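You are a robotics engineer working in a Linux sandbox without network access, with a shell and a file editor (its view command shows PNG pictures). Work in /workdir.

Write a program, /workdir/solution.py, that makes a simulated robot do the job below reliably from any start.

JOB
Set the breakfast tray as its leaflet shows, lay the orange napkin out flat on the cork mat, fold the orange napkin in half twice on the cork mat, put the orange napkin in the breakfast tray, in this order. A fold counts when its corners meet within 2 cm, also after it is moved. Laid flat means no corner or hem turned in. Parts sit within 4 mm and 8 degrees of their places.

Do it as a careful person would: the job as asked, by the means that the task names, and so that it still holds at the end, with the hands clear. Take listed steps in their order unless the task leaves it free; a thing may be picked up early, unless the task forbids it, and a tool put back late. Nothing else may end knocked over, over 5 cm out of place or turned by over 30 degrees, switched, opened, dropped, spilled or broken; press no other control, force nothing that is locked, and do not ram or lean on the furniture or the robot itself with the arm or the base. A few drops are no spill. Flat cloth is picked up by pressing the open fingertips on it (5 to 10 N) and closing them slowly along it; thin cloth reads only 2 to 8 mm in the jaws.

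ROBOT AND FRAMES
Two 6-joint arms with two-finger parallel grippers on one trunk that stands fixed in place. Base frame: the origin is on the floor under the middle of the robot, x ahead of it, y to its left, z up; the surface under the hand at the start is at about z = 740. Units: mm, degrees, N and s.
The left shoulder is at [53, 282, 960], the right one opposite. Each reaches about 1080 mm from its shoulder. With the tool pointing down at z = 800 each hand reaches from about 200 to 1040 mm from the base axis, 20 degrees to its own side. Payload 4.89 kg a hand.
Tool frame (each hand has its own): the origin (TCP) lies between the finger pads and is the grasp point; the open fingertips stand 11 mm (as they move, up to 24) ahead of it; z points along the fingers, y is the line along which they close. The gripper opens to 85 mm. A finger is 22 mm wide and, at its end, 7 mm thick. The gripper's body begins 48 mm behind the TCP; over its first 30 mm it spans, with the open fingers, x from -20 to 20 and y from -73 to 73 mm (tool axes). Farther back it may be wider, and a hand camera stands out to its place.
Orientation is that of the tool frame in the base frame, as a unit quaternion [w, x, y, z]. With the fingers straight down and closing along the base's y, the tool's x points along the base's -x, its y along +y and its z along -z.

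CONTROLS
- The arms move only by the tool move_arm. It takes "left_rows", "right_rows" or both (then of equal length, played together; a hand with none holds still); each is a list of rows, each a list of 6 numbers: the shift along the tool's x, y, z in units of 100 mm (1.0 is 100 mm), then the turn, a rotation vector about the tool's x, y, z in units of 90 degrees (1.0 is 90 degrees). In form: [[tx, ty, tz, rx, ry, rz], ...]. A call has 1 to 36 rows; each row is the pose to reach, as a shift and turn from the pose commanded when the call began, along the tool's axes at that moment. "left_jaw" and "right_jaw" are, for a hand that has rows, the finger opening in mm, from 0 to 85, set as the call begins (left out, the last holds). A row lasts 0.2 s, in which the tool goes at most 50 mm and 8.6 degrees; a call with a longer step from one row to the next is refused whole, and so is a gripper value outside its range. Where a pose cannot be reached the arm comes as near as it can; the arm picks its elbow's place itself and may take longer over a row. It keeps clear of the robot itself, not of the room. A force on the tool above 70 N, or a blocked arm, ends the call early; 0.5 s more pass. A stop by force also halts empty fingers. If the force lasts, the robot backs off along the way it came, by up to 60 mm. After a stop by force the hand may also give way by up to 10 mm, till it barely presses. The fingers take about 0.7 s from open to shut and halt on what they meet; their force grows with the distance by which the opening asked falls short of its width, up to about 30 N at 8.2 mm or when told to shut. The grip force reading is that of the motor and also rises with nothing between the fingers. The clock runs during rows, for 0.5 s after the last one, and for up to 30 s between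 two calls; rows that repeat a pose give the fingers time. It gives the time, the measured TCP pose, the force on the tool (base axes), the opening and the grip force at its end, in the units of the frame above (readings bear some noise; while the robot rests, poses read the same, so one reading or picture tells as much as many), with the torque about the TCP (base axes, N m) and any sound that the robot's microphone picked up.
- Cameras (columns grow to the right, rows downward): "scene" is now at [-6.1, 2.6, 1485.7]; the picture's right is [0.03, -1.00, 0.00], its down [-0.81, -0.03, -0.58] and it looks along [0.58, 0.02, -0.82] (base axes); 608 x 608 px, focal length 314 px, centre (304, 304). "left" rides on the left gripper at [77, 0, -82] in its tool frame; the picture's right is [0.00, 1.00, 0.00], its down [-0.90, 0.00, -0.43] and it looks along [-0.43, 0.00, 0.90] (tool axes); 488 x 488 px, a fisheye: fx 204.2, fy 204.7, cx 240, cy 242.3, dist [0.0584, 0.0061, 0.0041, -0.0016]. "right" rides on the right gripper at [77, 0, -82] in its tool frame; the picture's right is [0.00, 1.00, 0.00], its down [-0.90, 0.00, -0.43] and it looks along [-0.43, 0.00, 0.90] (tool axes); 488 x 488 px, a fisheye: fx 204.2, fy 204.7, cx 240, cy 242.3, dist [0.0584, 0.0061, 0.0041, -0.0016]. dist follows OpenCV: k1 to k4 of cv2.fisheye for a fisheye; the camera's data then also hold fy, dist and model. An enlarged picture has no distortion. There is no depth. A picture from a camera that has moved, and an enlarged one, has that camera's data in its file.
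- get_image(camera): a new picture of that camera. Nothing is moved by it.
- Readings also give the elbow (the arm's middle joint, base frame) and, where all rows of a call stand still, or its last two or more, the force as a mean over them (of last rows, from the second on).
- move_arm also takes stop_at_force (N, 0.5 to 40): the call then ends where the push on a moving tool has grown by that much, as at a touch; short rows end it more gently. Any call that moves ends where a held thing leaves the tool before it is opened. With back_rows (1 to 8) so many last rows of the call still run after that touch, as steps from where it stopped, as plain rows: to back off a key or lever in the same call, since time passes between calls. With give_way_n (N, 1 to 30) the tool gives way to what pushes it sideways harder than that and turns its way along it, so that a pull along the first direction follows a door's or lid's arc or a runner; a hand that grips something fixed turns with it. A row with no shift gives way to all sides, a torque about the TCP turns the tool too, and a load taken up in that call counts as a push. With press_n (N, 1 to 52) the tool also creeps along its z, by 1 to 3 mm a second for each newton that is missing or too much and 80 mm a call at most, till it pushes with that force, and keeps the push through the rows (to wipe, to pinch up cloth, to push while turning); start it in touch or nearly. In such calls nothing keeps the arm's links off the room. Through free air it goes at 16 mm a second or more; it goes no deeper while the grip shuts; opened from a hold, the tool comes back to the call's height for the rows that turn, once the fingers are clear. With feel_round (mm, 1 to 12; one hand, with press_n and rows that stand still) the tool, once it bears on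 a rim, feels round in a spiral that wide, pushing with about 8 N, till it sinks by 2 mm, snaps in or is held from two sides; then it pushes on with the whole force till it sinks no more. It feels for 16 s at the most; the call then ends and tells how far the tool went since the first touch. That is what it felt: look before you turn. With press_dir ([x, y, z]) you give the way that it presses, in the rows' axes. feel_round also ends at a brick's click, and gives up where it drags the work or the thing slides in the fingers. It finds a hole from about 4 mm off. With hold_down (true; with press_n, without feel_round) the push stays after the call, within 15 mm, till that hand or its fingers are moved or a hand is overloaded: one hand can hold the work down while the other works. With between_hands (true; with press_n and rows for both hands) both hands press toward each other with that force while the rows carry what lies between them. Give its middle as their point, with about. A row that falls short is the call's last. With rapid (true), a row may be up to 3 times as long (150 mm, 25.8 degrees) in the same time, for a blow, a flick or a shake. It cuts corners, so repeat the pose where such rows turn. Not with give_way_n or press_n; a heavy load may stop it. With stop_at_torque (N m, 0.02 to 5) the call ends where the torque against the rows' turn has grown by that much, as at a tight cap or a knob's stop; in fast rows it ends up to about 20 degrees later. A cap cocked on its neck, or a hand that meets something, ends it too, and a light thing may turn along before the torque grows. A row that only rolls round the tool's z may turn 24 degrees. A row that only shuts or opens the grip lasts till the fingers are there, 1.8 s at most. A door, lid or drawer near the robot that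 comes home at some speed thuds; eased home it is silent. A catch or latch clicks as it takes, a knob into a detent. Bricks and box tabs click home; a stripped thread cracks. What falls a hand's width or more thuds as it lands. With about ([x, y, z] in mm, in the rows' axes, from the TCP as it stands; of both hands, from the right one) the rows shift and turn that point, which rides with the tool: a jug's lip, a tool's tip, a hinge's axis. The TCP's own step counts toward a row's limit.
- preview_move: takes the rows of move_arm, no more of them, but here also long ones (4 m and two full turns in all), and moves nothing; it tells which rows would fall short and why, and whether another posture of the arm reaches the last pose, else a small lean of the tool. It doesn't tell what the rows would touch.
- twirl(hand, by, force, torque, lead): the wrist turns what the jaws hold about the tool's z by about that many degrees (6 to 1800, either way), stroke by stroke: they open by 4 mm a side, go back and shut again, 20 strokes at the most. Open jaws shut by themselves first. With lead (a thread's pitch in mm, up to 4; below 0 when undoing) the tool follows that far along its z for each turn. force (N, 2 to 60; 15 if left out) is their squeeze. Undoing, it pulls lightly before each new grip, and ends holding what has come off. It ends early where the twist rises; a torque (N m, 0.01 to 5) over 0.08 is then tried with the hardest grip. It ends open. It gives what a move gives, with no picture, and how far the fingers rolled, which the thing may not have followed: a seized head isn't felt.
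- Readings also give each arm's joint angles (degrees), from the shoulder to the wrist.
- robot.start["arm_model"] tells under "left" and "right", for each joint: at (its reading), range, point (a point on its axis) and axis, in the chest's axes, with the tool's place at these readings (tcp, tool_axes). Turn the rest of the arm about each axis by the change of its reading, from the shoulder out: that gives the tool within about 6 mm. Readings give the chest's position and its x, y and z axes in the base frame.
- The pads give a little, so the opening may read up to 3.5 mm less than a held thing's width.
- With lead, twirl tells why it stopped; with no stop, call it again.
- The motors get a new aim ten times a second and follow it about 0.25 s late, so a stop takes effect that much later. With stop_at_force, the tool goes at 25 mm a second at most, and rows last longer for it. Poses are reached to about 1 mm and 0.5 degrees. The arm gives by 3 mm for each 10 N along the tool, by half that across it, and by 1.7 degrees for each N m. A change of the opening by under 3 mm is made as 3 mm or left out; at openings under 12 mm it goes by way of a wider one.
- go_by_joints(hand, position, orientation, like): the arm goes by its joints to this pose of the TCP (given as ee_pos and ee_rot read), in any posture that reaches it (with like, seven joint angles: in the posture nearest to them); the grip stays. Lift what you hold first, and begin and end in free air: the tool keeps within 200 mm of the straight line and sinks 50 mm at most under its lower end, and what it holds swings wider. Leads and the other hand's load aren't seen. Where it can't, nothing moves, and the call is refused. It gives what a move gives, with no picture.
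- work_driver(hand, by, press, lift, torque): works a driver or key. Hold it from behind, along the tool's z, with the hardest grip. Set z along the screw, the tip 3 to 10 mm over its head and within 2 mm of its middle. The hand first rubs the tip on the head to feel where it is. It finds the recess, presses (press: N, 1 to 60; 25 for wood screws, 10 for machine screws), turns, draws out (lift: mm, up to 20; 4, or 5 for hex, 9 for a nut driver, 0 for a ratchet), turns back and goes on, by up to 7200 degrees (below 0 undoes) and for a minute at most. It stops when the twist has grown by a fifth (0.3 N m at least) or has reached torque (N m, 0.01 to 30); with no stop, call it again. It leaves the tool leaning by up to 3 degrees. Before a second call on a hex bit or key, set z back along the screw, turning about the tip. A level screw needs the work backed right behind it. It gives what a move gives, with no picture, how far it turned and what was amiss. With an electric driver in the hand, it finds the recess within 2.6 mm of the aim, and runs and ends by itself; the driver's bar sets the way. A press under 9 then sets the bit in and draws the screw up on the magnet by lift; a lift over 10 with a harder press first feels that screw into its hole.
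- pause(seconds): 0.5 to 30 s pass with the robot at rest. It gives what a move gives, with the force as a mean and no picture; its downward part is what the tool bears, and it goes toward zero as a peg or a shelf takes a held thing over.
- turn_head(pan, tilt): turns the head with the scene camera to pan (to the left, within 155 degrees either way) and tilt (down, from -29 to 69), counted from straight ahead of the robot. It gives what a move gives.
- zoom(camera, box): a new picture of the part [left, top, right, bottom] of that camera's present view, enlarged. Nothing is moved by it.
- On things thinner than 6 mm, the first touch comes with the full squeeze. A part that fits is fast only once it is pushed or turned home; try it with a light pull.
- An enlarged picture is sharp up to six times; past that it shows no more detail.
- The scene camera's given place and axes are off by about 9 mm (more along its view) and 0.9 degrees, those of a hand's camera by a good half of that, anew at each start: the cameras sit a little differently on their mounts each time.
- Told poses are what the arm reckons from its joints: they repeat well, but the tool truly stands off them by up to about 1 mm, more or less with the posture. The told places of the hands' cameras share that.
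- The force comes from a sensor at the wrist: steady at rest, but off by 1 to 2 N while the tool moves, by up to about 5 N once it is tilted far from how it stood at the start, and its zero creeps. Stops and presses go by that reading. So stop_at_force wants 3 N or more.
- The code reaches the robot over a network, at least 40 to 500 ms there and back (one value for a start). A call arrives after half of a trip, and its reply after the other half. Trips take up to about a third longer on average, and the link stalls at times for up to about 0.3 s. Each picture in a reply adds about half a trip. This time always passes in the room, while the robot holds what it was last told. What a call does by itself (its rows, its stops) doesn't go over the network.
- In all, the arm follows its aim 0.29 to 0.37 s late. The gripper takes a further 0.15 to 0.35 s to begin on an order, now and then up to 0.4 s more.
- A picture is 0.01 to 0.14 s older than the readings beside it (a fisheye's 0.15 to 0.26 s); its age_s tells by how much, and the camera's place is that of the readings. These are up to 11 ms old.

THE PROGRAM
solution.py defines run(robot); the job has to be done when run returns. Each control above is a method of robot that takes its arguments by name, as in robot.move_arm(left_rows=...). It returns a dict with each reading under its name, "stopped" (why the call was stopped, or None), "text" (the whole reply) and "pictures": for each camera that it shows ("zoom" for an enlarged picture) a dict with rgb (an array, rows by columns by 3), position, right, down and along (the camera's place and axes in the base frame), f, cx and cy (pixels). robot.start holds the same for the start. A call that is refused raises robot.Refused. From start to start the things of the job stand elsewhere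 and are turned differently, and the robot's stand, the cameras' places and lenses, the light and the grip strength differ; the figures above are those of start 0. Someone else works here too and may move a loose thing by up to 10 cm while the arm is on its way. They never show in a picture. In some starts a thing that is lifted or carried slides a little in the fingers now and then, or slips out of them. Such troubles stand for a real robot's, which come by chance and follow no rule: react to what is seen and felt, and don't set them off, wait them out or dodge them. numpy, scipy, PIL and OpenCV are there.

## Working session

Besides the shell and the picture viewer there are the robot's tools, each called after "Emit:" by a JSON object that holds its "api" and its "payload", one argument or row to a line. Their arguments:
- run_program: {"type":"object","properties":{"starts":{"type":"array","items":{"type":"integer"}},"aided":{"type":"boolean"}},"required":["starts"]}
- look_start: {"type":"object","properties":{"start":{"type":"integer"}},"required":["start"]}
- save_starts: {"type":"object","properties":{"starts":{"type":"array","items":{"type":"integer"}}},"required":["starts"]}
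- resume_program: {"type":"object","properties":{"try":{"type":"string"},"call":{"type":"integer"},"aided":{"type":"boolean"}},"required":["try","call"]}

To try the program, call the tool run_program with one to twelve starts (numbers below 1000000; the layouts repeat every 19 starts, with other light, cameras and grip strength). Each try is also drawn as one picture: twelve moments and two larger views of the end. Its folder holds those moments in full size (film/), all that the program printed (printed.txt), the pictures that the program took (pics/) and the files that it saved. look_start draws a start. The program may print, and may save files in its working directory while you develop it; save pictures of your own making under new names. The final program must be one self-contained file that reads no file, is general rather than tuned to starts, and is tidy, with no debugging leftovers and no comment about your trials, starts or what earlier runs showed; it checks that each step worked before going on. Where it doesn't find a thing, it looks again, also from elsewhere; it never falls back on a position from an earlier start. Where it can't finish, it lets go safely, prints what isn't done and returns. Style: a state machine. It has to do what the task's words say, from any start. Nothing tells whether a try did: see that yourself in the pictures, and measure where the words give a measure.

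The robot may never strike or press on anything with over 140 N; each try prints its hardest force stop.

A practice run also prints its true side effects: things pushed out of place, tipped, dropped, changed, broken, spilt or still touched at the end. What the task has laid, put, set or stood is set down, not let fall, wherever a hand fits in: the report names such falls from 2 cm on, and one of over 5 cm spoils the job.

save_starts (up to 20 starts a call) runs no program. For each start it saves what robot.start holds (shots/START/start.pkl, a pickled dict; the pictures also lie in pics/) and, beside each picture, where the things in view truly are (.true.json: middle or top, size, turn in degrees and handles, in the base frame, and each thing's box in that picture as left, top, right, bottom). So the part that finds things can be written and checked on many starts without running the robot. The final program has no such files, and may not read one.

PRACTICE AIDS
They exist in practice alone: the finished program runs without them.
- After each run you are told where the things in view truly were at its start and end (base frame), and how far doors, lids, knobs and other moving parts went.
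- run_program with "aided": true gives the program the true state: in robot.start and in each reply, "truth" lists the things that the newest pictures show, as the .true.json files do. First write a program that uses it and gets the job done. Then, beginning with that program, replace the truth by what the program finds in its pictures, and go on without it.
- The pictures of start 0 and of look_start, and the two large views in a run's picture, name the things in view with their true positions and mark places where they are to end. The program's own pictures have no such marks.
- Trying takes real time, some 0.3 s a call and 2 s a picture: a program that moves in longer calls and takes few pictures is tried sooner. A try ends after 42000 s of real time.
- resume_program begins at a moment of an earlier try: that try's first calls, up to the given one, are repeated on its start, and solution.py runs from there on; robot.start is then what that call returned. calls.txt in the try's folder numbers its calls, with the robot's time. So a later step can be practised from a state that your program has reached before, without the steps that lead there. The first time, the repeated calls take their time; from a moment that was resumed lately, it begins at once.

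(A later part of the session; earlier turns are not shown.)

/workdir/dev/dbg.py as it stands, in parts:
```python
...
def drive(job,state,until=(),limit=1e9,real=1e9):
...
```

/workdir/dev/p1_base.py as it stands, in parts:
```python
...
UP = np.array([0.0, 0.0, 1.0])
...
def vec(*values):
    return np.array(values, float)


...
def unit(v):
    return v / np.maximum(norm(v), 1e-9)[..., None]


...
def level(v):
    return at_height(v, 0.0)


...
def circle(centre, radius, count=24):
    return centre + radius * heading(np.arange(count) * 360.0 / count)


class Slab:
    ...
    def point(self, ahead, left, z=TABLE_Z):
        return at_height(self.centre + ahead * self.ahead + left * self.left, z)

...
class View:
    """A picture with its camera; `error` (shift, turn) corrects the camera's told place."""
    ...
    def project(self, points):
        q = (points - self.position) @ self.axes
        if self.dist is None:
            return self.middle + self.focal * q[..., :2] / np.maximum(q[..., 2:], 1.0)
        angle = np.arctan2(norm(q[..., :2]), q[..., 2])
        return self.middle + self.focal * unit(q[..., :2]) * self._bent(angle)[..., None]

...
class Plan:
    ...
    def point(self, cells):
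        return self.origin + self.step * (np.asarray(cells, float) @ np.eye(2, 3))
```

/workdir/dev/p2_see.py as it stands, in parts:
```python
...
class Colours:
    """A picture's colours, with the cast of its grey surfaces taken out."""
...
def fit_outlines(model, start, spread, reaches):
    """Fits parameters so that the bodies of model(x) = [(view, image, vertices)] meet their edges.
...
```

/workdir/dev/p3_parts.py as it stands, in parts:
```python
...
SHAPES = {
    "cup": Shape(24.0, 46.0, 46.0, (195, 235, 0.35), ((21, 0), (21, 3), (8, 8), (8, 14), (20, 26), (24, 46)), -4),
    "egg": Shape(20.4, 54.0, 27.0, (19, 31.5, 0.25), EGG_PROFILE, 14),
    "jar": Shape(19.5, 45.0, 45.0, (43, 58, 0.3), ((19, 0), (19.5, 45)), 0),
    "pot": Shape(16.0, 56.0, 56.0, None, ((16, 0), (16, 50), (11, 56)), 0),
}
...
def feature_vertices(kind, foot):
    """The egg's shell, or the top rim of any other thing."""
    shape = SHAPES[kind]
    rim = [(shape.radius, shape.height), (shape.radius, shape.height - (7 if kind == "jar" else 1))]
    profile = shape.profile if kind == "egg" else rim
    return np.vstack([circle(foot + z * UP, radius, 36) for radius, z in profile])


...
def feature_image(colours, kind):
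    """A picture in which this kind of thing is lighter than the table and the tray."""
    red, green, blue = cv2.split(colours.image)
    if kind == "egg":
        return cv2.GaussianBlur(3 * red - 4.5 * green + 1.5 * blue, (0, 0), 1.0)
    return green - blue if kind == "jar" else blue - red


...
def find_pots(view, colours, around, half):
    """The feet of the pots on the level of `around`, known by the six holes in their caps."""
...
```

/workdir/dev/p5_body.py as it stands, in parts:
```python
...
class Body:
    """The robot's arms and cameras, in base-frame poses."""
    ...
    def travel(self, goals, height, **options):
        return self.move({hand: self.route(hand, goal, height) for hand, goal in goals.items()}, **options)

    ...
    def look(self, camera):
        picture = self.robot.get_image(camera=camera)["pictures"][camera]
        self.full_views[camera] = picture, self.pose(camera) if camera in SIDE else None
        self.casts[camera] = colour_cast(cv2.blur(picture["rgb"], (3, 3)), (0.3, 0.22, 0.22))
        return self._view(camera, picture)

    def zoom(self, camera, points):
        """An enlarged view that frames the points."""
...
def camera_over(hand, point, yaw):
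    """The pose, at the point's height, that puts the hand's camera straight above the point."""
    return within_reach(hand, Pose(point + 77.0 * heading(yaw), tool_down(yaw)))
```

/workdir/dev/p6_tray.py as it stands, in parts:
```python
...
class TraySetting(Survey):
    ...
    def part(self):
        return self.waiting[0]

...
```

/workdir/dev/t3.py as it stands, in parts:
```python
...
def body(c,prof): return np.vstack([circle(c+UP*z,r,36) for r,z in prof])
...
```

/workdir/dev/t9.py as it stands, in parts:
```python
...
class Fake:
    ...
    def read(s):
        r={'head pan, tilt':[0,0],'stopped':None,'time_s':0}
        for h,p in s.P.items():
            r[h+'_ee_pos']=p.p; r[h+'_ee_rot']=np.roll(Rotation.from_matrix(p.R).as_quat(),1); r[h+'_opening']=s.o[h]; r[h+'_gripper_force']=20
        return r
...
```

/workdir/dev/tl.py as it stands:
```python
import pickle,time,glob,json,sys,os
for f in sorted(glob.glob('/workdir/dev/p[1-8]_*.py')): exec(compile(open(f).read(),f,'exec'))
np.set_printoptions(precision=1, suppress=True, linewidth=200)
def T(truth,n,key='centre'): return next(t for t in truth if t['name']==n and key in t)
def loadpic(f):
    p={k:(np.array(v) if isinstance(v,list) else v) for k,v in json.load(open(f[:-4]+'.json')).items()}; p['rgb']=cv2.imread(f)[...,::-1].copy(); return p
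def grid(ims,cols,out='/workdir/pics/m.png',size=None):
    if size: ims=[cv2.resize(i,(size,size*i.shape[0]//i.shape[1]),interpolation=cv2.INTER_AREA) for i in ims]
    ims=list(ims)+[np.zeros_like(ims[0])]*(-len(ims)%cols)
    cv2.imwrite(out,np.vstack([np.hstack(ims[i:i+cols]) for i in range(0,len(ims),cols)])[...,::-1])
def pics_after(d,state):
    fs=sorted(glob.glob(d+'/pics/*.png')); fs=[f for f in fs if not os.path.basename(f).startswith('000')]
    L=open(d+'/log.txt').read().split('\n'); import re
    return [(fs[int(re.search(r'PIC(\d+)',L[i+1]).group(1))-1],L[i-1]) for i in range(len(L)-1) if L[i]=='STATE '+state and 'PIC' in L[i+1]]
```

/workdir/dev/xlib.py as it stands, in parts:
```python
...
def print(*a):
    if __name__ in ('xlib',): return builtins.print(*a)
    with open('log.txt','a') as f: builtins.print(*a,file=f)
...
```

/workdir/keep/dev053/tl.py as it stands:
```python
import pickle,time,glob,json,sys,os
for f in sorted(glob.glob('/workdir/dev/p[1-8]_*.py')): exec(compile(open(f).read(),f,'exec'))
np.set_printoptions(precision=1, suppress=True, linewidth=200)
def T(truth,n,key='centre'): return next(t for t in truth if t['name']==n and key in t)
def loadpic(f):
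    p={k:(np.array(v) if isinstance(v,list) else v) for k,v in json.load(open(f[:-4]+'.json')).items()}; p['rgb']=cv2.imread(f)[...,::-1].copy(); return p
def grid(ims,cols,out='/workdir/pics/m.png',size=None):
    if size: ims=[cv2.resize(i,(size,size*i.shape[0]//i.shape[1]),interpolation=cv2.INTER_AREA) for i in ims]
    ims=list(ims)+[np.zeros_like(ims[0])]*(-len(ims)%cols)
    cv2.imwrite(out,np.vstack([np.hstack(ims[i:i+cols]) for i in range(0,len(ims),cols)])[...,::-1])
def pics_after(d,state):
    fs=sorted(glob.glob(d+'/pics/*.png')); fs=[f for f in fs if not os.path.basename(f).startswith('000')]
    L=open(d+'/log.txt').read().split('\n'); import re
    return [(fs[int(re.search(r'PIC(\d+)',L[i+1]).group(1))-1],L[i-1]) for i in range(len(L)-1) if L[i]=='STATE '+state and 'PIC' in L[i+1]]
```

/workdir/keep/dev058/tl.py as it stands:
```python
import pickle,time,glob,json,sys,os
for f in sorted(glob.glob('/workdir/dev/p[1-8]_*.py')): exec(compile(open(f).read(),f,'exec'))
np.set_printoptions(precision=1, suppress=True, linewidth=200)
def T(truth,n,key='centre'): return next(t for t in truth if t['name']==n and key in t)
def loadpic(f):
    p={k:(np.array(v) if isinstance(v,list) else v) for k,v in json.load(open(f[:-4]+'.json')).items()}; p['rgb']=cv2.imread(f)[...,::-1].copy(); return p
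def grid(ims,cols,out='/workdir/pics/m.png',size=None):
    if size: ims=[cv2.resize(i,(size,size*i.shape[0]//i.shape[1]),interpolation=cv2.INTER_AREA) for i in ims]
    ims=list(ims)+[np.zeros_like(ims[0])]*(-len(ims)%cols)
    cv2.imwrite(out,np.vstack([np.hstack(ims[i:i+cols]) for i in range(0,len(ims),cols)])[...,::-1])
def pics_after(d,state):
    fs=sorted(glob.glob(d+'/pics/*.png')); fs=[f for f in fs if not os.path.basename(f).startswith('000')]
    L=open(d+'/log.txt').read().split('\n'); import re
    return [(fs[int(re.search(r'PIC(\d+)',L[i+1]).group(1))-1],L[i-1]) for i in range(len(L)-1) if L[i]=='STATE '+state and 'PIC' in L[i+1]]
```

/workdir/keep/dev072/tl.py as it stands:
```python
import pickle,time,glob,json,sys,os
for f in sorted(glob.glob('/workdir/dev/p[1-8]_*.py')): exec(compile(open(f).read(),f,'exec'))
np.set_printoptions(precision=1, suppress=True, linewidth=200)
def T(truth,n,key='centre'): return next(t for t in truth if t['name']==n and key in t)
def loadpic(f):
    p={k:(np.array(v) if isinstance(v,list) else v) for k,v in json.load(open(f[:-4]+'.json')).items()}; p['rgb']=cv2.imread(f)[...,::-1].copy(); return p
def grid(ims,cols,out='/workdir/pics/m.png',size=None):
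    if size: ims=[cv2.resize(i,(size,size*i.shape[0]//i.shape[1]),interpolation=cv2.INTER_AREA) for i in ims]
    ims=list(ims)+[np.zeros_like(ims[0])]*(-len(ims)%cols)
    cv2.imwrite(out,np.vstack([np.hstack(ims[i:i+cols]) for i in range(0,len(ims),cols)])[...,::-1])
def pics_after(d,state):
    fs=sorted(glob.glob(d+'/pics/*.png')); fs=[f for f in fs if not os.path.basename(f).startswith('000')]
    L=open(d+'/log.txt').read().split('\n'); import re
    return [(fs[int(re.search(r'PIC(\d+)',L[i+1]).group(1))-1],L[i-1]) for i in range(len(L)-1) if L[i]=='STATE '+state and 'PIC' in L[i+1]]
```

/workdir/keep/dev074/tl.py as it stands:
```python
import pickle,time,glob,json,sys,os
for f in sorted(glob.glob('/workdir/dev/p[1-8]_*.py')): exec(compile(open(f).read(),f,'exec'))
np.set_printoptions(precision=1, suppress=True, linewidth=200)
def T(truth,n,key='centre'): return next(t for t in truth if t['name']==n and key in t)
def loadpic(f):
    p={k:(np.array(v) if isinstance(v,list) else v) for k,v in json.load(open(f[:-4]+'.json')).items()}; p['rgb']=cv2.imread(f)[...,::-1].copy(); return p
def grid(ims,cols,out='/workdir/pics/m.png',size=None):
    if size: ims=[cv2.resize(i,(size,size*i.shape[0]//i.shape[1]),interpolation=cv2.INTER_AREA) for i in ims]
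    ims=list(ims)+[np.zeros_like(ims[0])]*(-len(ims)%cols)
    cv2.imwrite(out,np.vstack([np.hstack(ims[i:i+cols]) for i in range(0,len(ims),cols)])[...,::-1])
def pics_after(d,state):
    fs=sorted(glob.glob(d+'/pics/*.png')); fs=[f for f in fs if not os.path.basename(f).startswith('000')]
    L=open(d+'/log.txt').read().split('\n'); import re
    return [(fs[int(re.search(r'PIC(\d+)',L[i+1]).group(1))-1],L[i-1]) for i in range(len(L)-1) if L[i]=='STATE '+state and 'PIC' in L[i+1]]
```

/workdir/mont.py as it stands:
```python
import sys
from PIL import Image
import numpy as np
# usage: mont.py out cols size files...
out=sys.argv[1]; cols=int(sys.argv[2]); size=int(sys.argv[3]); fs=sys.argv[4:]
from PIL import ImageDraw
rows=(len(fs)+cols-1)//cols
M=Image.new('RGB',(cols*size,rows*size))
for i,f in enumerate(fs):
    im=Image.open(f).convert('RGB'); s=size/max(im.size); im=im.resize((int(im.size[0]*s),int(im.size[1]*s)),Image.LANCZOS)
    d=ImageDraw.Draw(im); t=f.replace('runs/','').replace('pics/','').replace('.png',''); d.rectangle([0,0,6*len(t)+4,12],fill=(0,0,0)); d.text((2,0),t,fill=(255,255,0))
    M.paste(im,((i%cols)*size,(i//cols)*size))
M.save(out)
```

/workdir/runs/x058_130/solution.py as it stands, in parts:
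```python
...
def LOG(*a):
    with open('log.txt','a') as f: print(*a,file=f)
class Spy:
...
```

View /workdir/runs/074_start170/film.png

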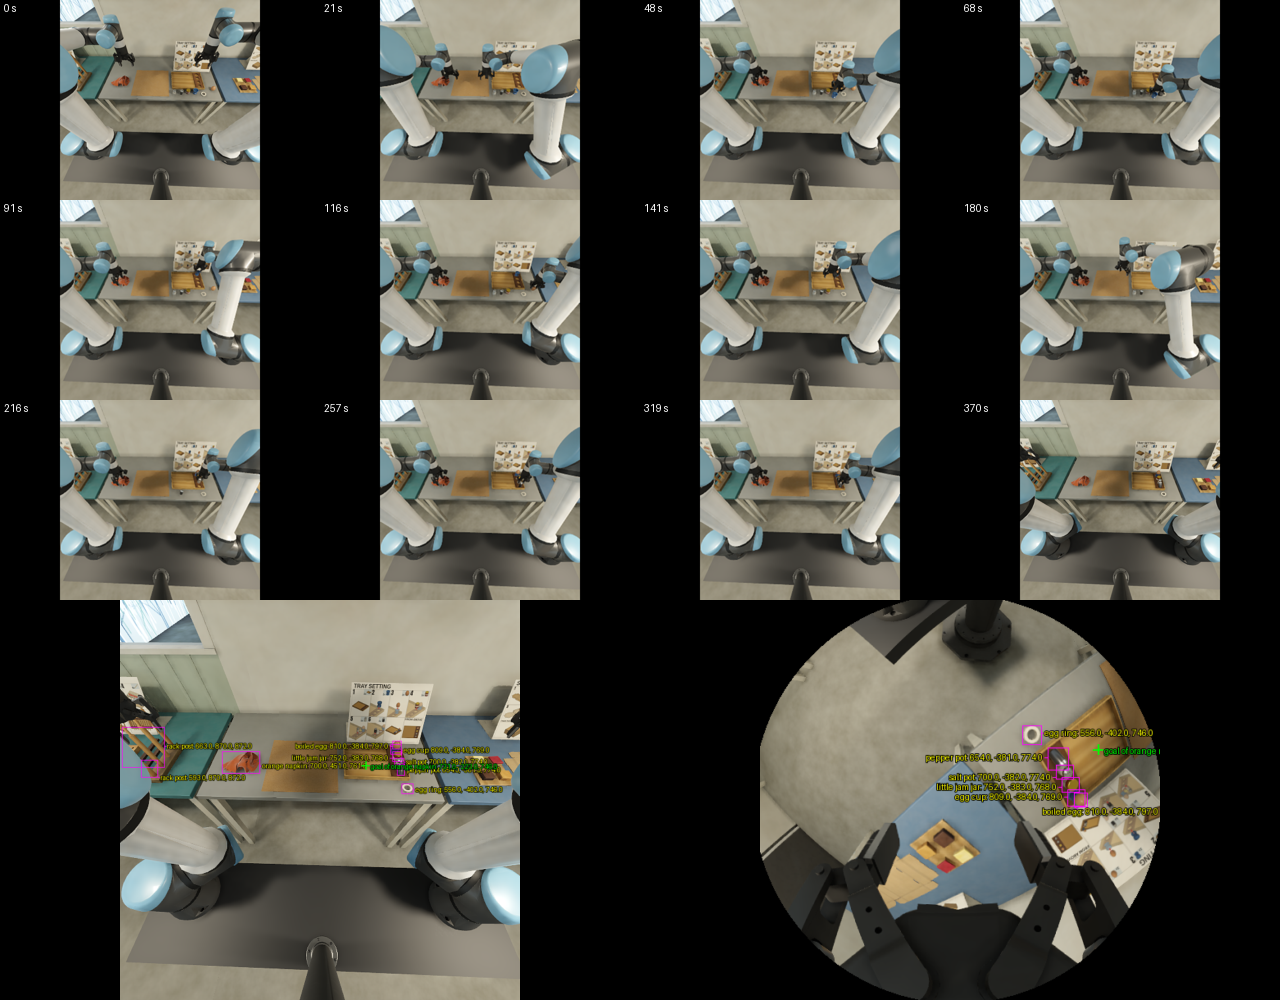

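```bash
cd /workdir && ls runs/074_start170/pics/*zoom.png | tail -12 | xargs -n1 basename | tr '\n' ' '; python3 mont.py pics/m.png 3 400 $(ls runs/074_start170/pics/*zoom.png | tail -9)
```

```text
128_zoom.png 131_zoom.png 138_zoom.png 151_zoom.png 154_zoom.png 156_zoom.png 163_zoom.png 188_zoom.png 203_zoom.png 219_zoom.png 234_zoom.png 249_zoom.png 
```

View /workdir/pics/m.png

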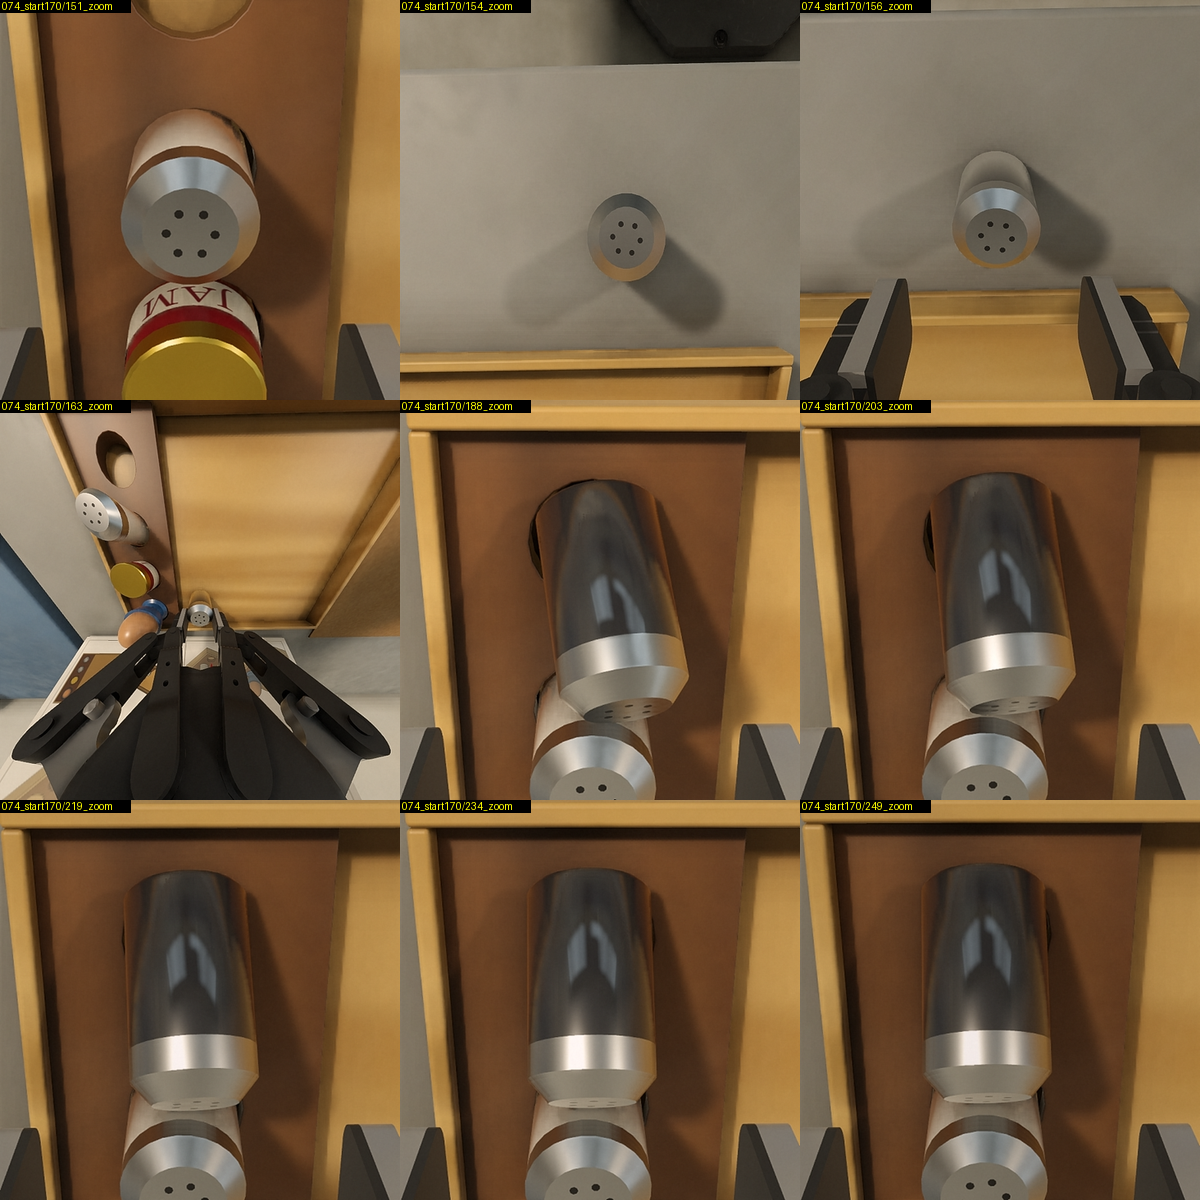

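```bash
cd /workdir && python3 - <<'E'
import cv2,numpy as np
ims=[cv2.imread(f'runs/074_start170/pics/{n}_zoom.png') for n in ('138','163')]
print(ims[0].shape)
cv2.imwrite('pics/m.png',np.hstack([cv2.resize(i[200:320,185:305],None,fx=4,fy=4,interpolation=cv2.INTER_CUBIC) for i in ims]))
E
cat dev/e5.py rs; cat dev/e8.py | head -30
```

```text
(488, 488, 3)
class Job(TraySetting):
    def find_napkin(self): return None
    def check_part(self):
        LOG('    SEAT',seat_of(self.part,self.tray)); return super().check_part()
def run(robot):
    spy=Spy(robot); job=Job(Body(spy)); drive(job,job.find_mat,limit=420)
    job.body.travel({"right": camera_over("right", job.tray.point(-70,0,1020), job.tray.yaw)},900); job.body.look('right')
    for t in spy.truth or []:
        if 'tilt' in t: LOG('END',t['name'],t['centre'],t['tilt'],t['foot_top_z'])
#!/bin/bash
# ./rs TRYDIR driver.py : builds solution.py for resume_program with that try's calibration
cd /workdir
python3 - "$1" <<'P'
import pickle,sys
e,m,t=pickle.load(open('runs/%s/cal.pkl'%sys.argv[1],'rb'))
open('dev/res.py','w').write(f'''
def resumed(robot,cls=None):
    spy=Spy(robot); job=(cls or NapkinServing)(Body(spy)); job.waiting=[]
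    e={{k:np.array(v) for k,v in {({k:v.tolist() for k,v in e.items()})}.items()}}
    job.body.errors.update(e); job.mat=Slab(MAT_SIZE,*{m.tolist()}); job.tray=Slab(TRAY_SIZE,*{t.tolist()}); job.facing=bearing(job.mat.point(0,-150))
    pickle.dump((e,job.mat.place,job.tray.place),open('cal.pkl','wb'))
    for h in SIDE:
        if 0.4<job.body.opening(h)<12:
            p=job.body.pose(h); job.holds[h]=Hold(p.p+24*p.R[:,2],wrap(yaw_of(p)))
    job.cloth=Cloth(circle(job.mat.point(0,0,MAT_Z),100)); job.napkin=job.cloth.centre
    return spy,job
''')
P
./mk p1_base.py p2_see.py p3_parts.py p4_cloth.py p5_body.py p6_tray.py p7_napkin.py dbg.py res.py $2
def run(robot):
    spy,job=resumed(robot); job.expected=job.mat.point(0,0,MAT_Z); job.spreadings=1; job.just_spread=True
    s=drive(job,job.inspect_napkin,real=70*60)
```

View /workdir/pics/m.png

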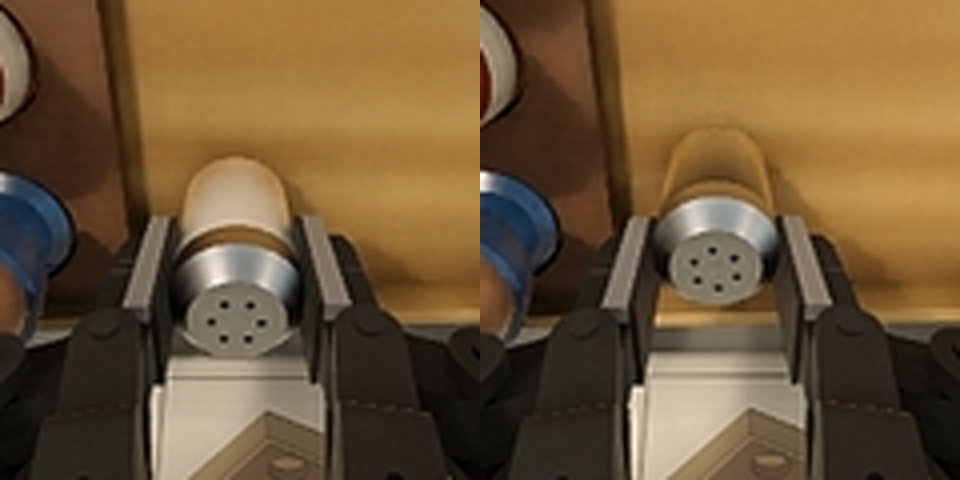

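```bash
cd /workdir && cat > dev/e13.py <<'E'
HELD=[]
class Job(PartRighting):
    def find_napkin(self): return None
    def seat_part(self):
        pose=self.body.pose('right'); foot=pose.p-self.grip.p
        v=self.body.zoom('right',circle(foot+SHAPES[self.part.kind].mark*UP,45))
        t=[t for t in self.body.robot.truth or [] if self.part.name.split()[0] in t['name'] and self.part.name.split()[-1] in t['name']]
        HELD.append((self.part.kind,foot,v.picture,self.body.errors['right'],t)); pickle.dump(HELD,open('held.pkl','wb'))
        LOG('    HELD',self.part.name,foot,[(x['centre'],x.get('tilt')) for x in t])
        return super().seat_part()
def run(robot):
    spy=Spy(robot); job=Job(Body(spy)); drive(job,job.find_mat,limit=520)
    job.body.travel({"right": camera_over("right", job.tray.point(-70,0,1020), job.tray.yaw)},900); job.body.look('right')
    for t in spy.truth or []:
        if 'tilt' in t: LOG('END',t['name'],t['centre'],t['tilt'],t['foot_top_z'])
E
./mx e13.py; for d in runs/0[5-7]*; do [ -f $d/log.txt ] && grep -q "left the tool" $d/log.txt && echo -n "$(basename $d) "; done
```

```text
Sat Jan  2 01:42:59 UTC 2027
053_start77 053_start79 053_start81 055_start111 056_start106 056_start111 057_start118 057_start119 058_start126 058_start127 073_start141 073_start147 073_start154 
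```

Emit:
{"api": "run_program", "payload": {
  "starts": [170,173,175,176,177,178],
  "aided": true
}}

```text
start 170: the program ran to its end; ended at 481 s after 280 calls; force stops 0; side effects: none; picture: runs/075_start170/film.png
truly, at the start (base frame, mm): egg cup middle [574.0, -320.0, 763.0], turned -86.0 degrees; boiled egg middle [617.0, -505.0, 767.0], turned 174.0 degrees; salt pot middle [559.0, -115.0, 768.0], turned 152.0 degrees; pepper pot middle [561.0, -185.0, 768.0], turned 82.0 degrees; little jam jar middle [575.0, -249.0, 762.0], turned -103.0 degrees; orange napkin middle [700.0, 451.0, 761.0], its own corners [[663.0, 457.0, 741.0], [720.0, 365.0, 741.0], [637.0, 474.0, 747.0], [657.0, 535.0, 741.0]], 20% lying open; cork mat top [713.0, 125.0, 743.0], turned -90.0 degrees; breakfast tray top [738.0, -220.0, 746.0], turned -90.0 degrees; egg ring middle [556.0, -402.0, 746.0], turned -90.0 degrees; breakfast tray middle [738.0, -260.0, 752.0], turned -90.0 degrees
truly, at the end (base frame, mm): egg cup middle [817.0, -381.0, 769.0], turned -50.0 degrees; boiled egg middle [817.0, -381.0, 797.0], turned -179.0 degrees; salt pot middle [705.0, -381.0, 774.0], turned 151.0 degrees; pepper pot middle [651.0, -381.0, 774.0], turned 79.0 degrees; little jam jar middle [759.0, -381.0, 768.0], turned -80.0 degrees; orange napkin middle [700.0, 451.0, 761.0], its own corners [[663.0, 457.0, 741.0], [720.0, 365.0, 741.0], [637.0, 474.0, 747.0], [657.0, 535.0, 741.0]], 20% lying open; cork mat top [713.0, 125.0, 743.0], turned -90.0 degrees; breakfast tray top [736.0, -221.0, 746.0], turned -90.0 degrees; breakfast tray middle [736.0, -261.0, 752.0], turned -90.0 degrees; breakfast tray leaflet middle [989.0, -336.0, 873.0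], turned -92.0 degrees; egg ring middle [556.0, -402.0, 746.0], turned -90.0 degrees

start 173: the program ran to its end; ended at 265 s after 187 calls; force stops 0; side effects: none; picture: runs/075_start173/film.png
truly, at the start (base frame, mm): egg cup middle [447.0, -326.0, 763.0], turned 118.0 degrees; boiled egg middle [447.0, -642.0, 767.0], turned 97.0 degrees; salt pot middle [469.0, -488.0, 768.0], turned 155.0 degrees; pepper pot middle [407.0, -242.0, 768.0], turned 135.0 degrees; little jam jar middle [456.0, -409.0, 762.0], turned 104.0 degrees; orange napkin middle [592.0, 258.0, 761.0], its own corners [[566.0, 282.0, 741.0], [604.0, 178.0, 743.0], [542.0, 284.0, 741.0], [581.0, 364.0, 741.0]], 19% lying open; cork mat top [613.0, -25.0, 743.0], turned -90.0 degrees; breakfast tray top [638.0, -370.0, 746.0], turned -90.0 degrees; egg ring middle [456.0, -552.0, 746.0], turned -90.0 degrees; breakfast tray middle [638.0, -410.0, 752.0], turned -90.0 degrees; breakfast tray leaflet middle [922.0, -429.0, 873.0], turned -83.0 degrees
truly, at the end (base frame, mm): egg cup middle [707.0, -532.0, 769.0], turned 118.0 degrees; boiled egg middle [707.0, -532.0, 797.0], turned 100.0 degrees; salt pot middle [595.0, -531.0, 774.0], turned 155.0 degrees; pepper pot middle [542.0, -530.0, 774.0], turned 134.0 degrees; little jam jar middle [649.0, -531.0, 768.0], turned 85.0 degrees; orange napkin middle [592.0, 258.0, 761.0], its own corners [[566.0, 282.0, 741.0], [604.0, 178.0, 743.0], [542.0, 284.0, 741.0], [581.0, 364.0, 741.0]], 19% lying open; cork mat top [613.0, -25.0, 743.0], turned -90.0 degrees; breakfast tray top [628.0, -371.0, 746.0], turned -91.0 degrees; breakfast tray middle [627.0, -411.0, 752.0], turned -91.0 degrees; breakfast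 tray leaflet middle [922.0, -429.0, 873.0], turned -83.0 degrees; egg ring middle [456.0, -552.0, 746.0], turned -90.0 degrees

start 175: the program ran to its end; ended at 311 s after 157 calls; force stops 0; side effects: none; picture: runs/075_start175/film.png
truly, at the start (base frame, mm): egg cup middle [506.0, -329.0, 763.0], turned -80.0 degrees; boiled egg middle [517.0, -405.0, 771.0], turned -71.0 degrees; salt pot middle [478.0, -104.0, 768.0], turned 72.0 degrees; pepper pot middle [605.0, -482.0, 768.0], turned 123.0 degrees; little jam jar middle [509.0, -222.0, 762.0], turned -91.0 degrees; orange napkin middle [658.0, 467.0, 762.0], its own corners [[655.0, 504.0, 741.0], [620.0, 389.0, 741.0], [645.0, 458.0, 795.0], [721.0, 575.0, 741.0]], 23% lying open; cork mat top [663.0, 125.0, 743.0], turned -90.0 degrees; breakfast tray top [688.0, -220.0, 746.0], turned -90.0 degrees; breakfast tray middle [688.0, -260.0, 752.0], turned -90.0 degrees; egg ring middle [517.0, -405.0, 746.0], turned -71.0 degrees; breakfast tray leaflet middle [961.0, -266.0, 873.0], turned -96.0 degrees
truly, at the end (base frame, mm): egg cup middle [765.0, -379.0, 769.0], turned -76.0 degrees; boiled egg middle [765.0, -381.0, 797.0], turned -75.0 degrees; salt pot middle [654.0, -378.0, 774.0], turned 77.0 degrees; pepper pot middle [602.0, -378.0, 774.0], turned 123.0 degrees; little jam jar middle [708.0, -378.0, 768.0], turned -91.0 degrees; orange napkin middle [658.0, 467.0, 762.0], its own corners [[655.0, 504.0, 741.0], [620.0, 389.0, 741.0], [645.0, 458.0, 795.0], [721.0, 575.0, 741.0]], 23% lying open; cork mat top [663.0, 125.0, 743.0], turned -90.0 degrees; breakfast tray top [686.0, -220.0, 746.0], turned -90.0 degrees; breakfast tray middle [686.0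, -260.0, 752.0], turned -90.0 degrees; breakfast tray leaflet middle [961.0, -266.0, 873.0], turned -96.0 degrees; egg ring middle [517.0, -405.0, 746.0], turned -71.0 degrees

start 176: the program ran to its end; ended at 240 s after 164 calls; force stops 0; side effects: none; picture: runs/075_start176/film.png
truly, at the start (base frame, mm): egg cup middle [664.0, -596.0, 763.0], turned -92.0 degrees; boiled egg middle [548.0, -504.0, 771.0], turned -95.0 degrees; salt pot middle [573.0, -223.0, 768.0], turned 11.0 degrees; pepper pot middle [561.0, -445.0, 768.0], turned 94.0 degrees; little jam jar middle [560.0, -346.0, 762.0], turned -82.0 degrees; orange napkin middle [692.0, 333.0, 762.0], its own corners [[673.0, 370.0, 742.0], [653.0, 260.0, 742.0], [642.0, 349.0, 786.0], [725.0, 424.0, 741.0]], 18% lying open; cork mat top [713.0, 25.0, 743.0], turned -90.0 degrees; breakfast tray top [738.0, -320.0, 746.0], turned -90.0 degrees; egg ring middle [548.0, -504.0, 746.0], turned -95.0 degrees; breakfast tray middle [738.0, -360.0, 752.0], turned -90.0 degrees; breakfast tray leaflet middle [1000.0, -387.0, 873.0], turned -82.0 degrees
truly, at the end (base frame, mm): egg cup middle [818.0, -482.0, 769.0], turned -92.0 degrees; boiled egg middle [818.0, -481.0, 797.0], turned -124.0 degrees; salt pot middle [707.0, -481.0, 774.0], turned 10.0 degrees; pepper pot middle [654.0, -481.0, 774.0], turned 93.0 degrees; little jam jar middle [761.0, -482.0, 768.0], turned -82.0 degrees; orange napkin middle [692.0, 333.0, 762.0], its own corners [[673.0, 370.0, 742.0], [653.0, 260.0, 742.0], [642.0, 349.0, 786.0], [725.0, 424.0, 741.0]], 18% lying open; cork mat top [713.0, 25.0, 743.0], turned -90.0 degrees; breakfast tray top [738.0, -321.0, 746.0], turned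 -90.0 degrees; breakfast tray middle [738.0, -361.0, 752.0], turned -90.0 degrees; breakfast tray leaflet middle [1000.0, -387.0, 873.0], turned -82.0 degrees; egg ring middle [548.0, -505.0, 746.0], turned -95.0 degrees

start 177: the program ran to its end; ended at 250 s after 138 calls; force stops 0; side effects: none; picture: runs/075_start177/film.png
truly, at the start (base frame, mm): egg cup middle [621.0, -342.0, 763.0], turned 27.0 degrees; boiled egg middle [601.0, -432.0, 771.0], turned -120.0 degrees; salt pot middle [612.0, -111.0, 768.0], turned -59.0 degrees; pepper pot middle [629.0, -175.0, 768.0], turned 30.0 degrees; little jam jar middle [602.0, -254.0, 762.0], turned -90.0 degrees; orange napkin middle [739.0, 422.0, 762.0], its own corners [[727.0, 463.0, 741.0], [718.0, 347.0, 740.0], [724.0, 442.0, 770.0], [795.0, 525.0, 741.0]], 20% lying open; cork mat top [763.0, 125.0, 743.0], turned -90.0 degrees; breakfast tray top [788.0, -220.0, 746.0], turned -90.0 degrees; breakfast tray middle [788.0, -260.0, 752.0], turned -90.0 degrees; egg ring middle [601.0, -432.0, 746.0], turned -120.0 degrees
truly, at the end (base frame, mm): egg cup middle [868.0, -379.0, 769.0], turned 26.0 degrees; boiled egg middle [868.0, -379.0, 797.0], turned -120.0 degrees; salt pot middle [757.0, -378.0, 774.0], turned -59.0 degrees; pepper pot middle [704.0, -378.0, 774.0], turned 31.0 degrees; little jam jar middle [810.0, -379.0, 768.0], turned -89.0 degrees; orange napkin middle [739.0, 422.0, 762.0], its own corners [[727.0, 463.0, 741.0], [718.0, 347.0, 740.0], [724.0, 442.0, 770.0], [795.0, 525.0, 741.0]], 20% lying open; cork mat top [763.0, 125.0, 743.0], turned -90.0 degrees; breakfast tray top [788.0, -220.0, 746.0], turned -90.0 degrees; breakfast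 tray middle [788.0, -260.0, 752.0], turned -90.0 degrees; breakfast tray leaflet middle [1060.0, -267.0, 873.0], turned -92.0 degrees; egg ring middle [601.0, -431.0, 746.0], turned -120.0 degrees

start 178: the program ran to its end; ended at 341 s after 207 calls; force stops 0; side effects: none; picture: runs/075_start178/film.png
truly, at the start (base frame, mm): egg cup middle [556.0, -425.0, 763.0], turned -90.0 degrees; boiled egg middle [548.0, -316.0, 767.0], turned 102.0 degrees; salt pot middle [523.0, -228.0, 768.0], turned -170.0 degrees; pepper pot middle [577.0, -231.0, 768.0], turned 34.0 degrees; little jam jar middle [612.0, -628.0, 762.0], turned -178.0 degrees; orange napkin middle [715.0, 349.0, 760.0], its own corners [[705.0, 367.0, 741.0], [676.0, 255.0, 743.0], [681.0, 329.0, 787.0], [772.0, 451.0, 741.0]], 22% lying open; cork mat top [713.0, 25.0, 743.0], turned -90.0 degrees; breakfast tray top [738.0, -320.0, 746.0], turned -90.0 degrees; breakfast tray middle [738.0, -360.0, 752.0], turned -90.0 degrees; egg ring middle [556.0, -502.0, 746.0], turned -90.0 degrees
truly, at the end (base frame, mm): egg cup middle [818.0, -479.0, 769.0], turned -88.0 degrees; boiled egg middle [818.0, -479.0, 797.0], turned 103.0 degrees; salt pot middle [706.0, -479.0, 774.0], turned -169.0 degrees; pepper pot middle [654.0, -479.0, 774.0], turned 34.0 degrees; little jam jar middle [760.0, -479.0, 768.0], turned -177.0 degrees; orange napkin middle [715.0, 349.0, 760.0], its own corners [[705.0, 367.0, 741.0], [676.0, 255.0, 743.0], [681.0, 329.0, 787.0], [772.0, 451.0, 741.0]], 22% lying open; cork mat top [713.0, 25.0, 743.0], turned -90.0 degrees; breakfast tray top [737.0, -320.0, 746.0], turned -90.0 degrees; breakfast tray middle [737.0, -360.0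, 752.0], turned -90.0 degrees; breakfast tray leaflet middle [1018.0, -344.0, 873.0], turned -93.0 degrees; egg ring middle [556.0, -502.0, 746.0], turned -90.0 degrees
```

```bash
cd /workdir; cat > dev/t31.py <<'E'
exec(open('/workdir/dev/tl.py').read())
ims=[]
for d in sorted(glob.glob('/workdir/runs/075_*')):
    for kind,foot,pic,err,t in pickle.load(open(d+'/held.pkl','rb')):
        v=View(pic,err); c=Colours(v.rgb)
        if kind=='pot': f=find_pots(v,c,foot,30); seen=-1; off=[(x-foot)[:2] for x in f]
        else:
            image, nearer = feature_image(c, kind), unit(v.position - foot - SHAPES[kind].mark * UP)
            x, seen = fit_outlines(lambda x: [(v, image, feature_vertices(kind, foot + level(x) + x[2] * nearer))], np.zeros(3), vec(10, 10, 3), (5, 2, 0.7)); off=x; seen=seen[0]
        tr=[(np.round(np.array(q['centre'])-foot-SHAPES[kind].height/2*UP,1).tolist(),q.get('tilt')) for q in t]
        print(d[-3:],kind,'true',tr,'seen %.2f'%seen,np.round(off,1).tolist())
        im=np.uint8(np.clip(v.rgb,0,255)).copy()
        for p in np.int32(v.project(feature_vertices(kind,foot))[::3]): cv2.circle(im,p,2,(0,255,0),-1)
        ims.append(cv2.resize(im[...,::-1],(200,200),interpolation=cv2.INTER_AREA))
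while len(ims)%7: ims.append(ims[0]*0)
cv2.imwrite('/workdir/pics/m.png',np.vstack([np.hstack(ims[i:i+7]) for i in range(0,len(ims),7)]))
E
python3 dev/t31.py; for s in 170 173; do grep "^STATE" runs/075_start$s/log.txt | cut -d' ' -f2 | tr '\n' ' '; echo; done
```

```text
170 cup true [([-1.0, -0.3, 0.1], 4)] seen 0.75 [-0.9, 0.7, -4.5]
170 cup true [([0.1, 1.7, -1.0], 1)] seen 1.00 [-0.2, -0.2, -0.7]
170 egg true [([-0.4, 1.7, -0.0], 0)] seen 0.77 [-0.0, -0.3, 1.0]
170 jar true [([0.1, 1.9, -3.1], 0)] seen 0.82 [-3.0, 0.0, -2.4]
170 pot true [([0.0, 1.6, -1.7], 0)] seen -1.00 [[0.1, -0.4]]
170 pot true [([0.7, 1.2, -5.1], 0)] seen -1.00 [[-3.4, -0.2]]
173 cup true [([-0.8, -0.4, -1.6], 0)] seen 1.00 [-0.4, 0.3, -2.1]
173 egg true [([-0.5, 0.4, -0.3], 0)] seen 0.74 [0.1, 0.3, 1.0]
173 jar true [([-6.4, 0.1, -17.3], 0)] seen 0.17 [-3.6, 2.1, 0.4]
173 jar true [([-0.3, -0.2, 0.7], 0)] seen 0.85 [0.8, 0.1, 2.3]
173 pot true [([-1.1, -0.8, -1.6], 1)] seen -1.00 [[-0.5, 0.0]]
173 pot true [([-0.5, 0.3, -0.4], 0)] seen -1.00 [[0.7, -0.3]]
175 cup true [([0.5, -0.2, 0.6], 1)] seen 0.91 [0.5, 1.2, -1.2]
175 egg true [([1.6, 0.0, 4.8], 2)] seen 0.75 [3.3, 1.0, 3.0]
175 jar true [([0.4, 0.0, 1.0], 1)] seen 0.86 [0.3, 1.1, 2.1]
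175 pot true [([0.6, -0.4, -1.7], 1)] seen -1.00 [[-0.9, 1.1]]
175 pot true [([0.1, -0.2, -0.7], 0)] seen -1.00 [[-0.3, 0.9]]
176 cup true [([-0.8, 0.1, -2.5], 1)] seen 1.00 [-0.9, -0.7, -2.8]
176 egg true [([-0.2, 0.3, -1.2], 1)] seen 0.79 [0.0, -0.3, 0.5]
176 jar true [([-1.1, -0.2, 0.3], 0)] seen 0.80 [0.0, -0.6, 2.2]
176 pot true [([-1.3, -0.2, -1.2], 1)] seen -1.00 [[-0.9, -1.0]]
176 pot true [([-0.1, -0.4, -1.1], 1)] seen -1.00 [[0.8, -0.6]]
177 cup true [([1.4, 0.2, -1.4], 0)] seen 0.98 [0.5, 1.7, -2.3]
177 egg true [([1.1, 0.2, -1.8], 1)] seen 0.72 [-0.2, 1.6, -0.4]
177 jar true [([1.6, -0.3, -0.4], 0)] seen 0.81 [-0.2, 1.6, 1.6]
177 pot true [([0.7, 0.3, -0.5], 1)] seen -1.00 [[0.5, 1.2]]
177 pot true [([1.8, -0.2, -2.0], 0)] seen -1.00 [[-0.6, 1.4]]
178 cup true [([0.9, 0.3, -1.8], 0)] seen 0.99 [-1.0, 1.0, -3.2]
178 egg true [([0.4, 0.2, -1.0], 0)] seen 0.67 [-0.4, 0.8, 0.5]
178 jar true [([-0.6, 0.1, 1.3], 0)] seen 0.86 [-0.3, 0.7, 2.5]
178 pot true [([0.4, -0.3, -1.3], 0)] seen -1.00 [[-0.9, 0.9]]
178 pot true [([1.1, 0.2, -0.8], 0)] seen -1.00 [[0.2, 0.6]]
178 pot true [([0.9, 0.1, -0.8], 0)] seen -1.00 [[0.0, 1.1]]
find_mat find_tray calibrate_cameras choose_part search_parts choose_part pick_part carry_part seat_part start_over search_parts choose_part pick_part carry_part seat_part check_part choose_part pick_part carry_part start_over search_parts choose_part pick_part choose_part look_at_suspect lay_out choose_part look_at_suspect stand_up choose_part look_at_suspect check_egg choose_part pick_part carry_part seat_part check_part choose_part pick_part carry_part seat_part check_part choose_part tell_salt pick_part carry_part seat_part check_part choose_part pick_part carry_part seat_part check_part choose_part find_napkin 
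find_mat find_tray calibrate_cameras choose_part search_parts choose_part pick_part carry_part seat_part check_part choose_part pick_part carry_part seat_part check_part choose_part pick_part carry_part seat_part start_over search_parts choose_part pick_part carry_part seat_part check_part choose_part tell_salt pick_part carry_part seat_part check_part choose_part pick_part carry_part seat_part check_part choose_part find_napkin 
```

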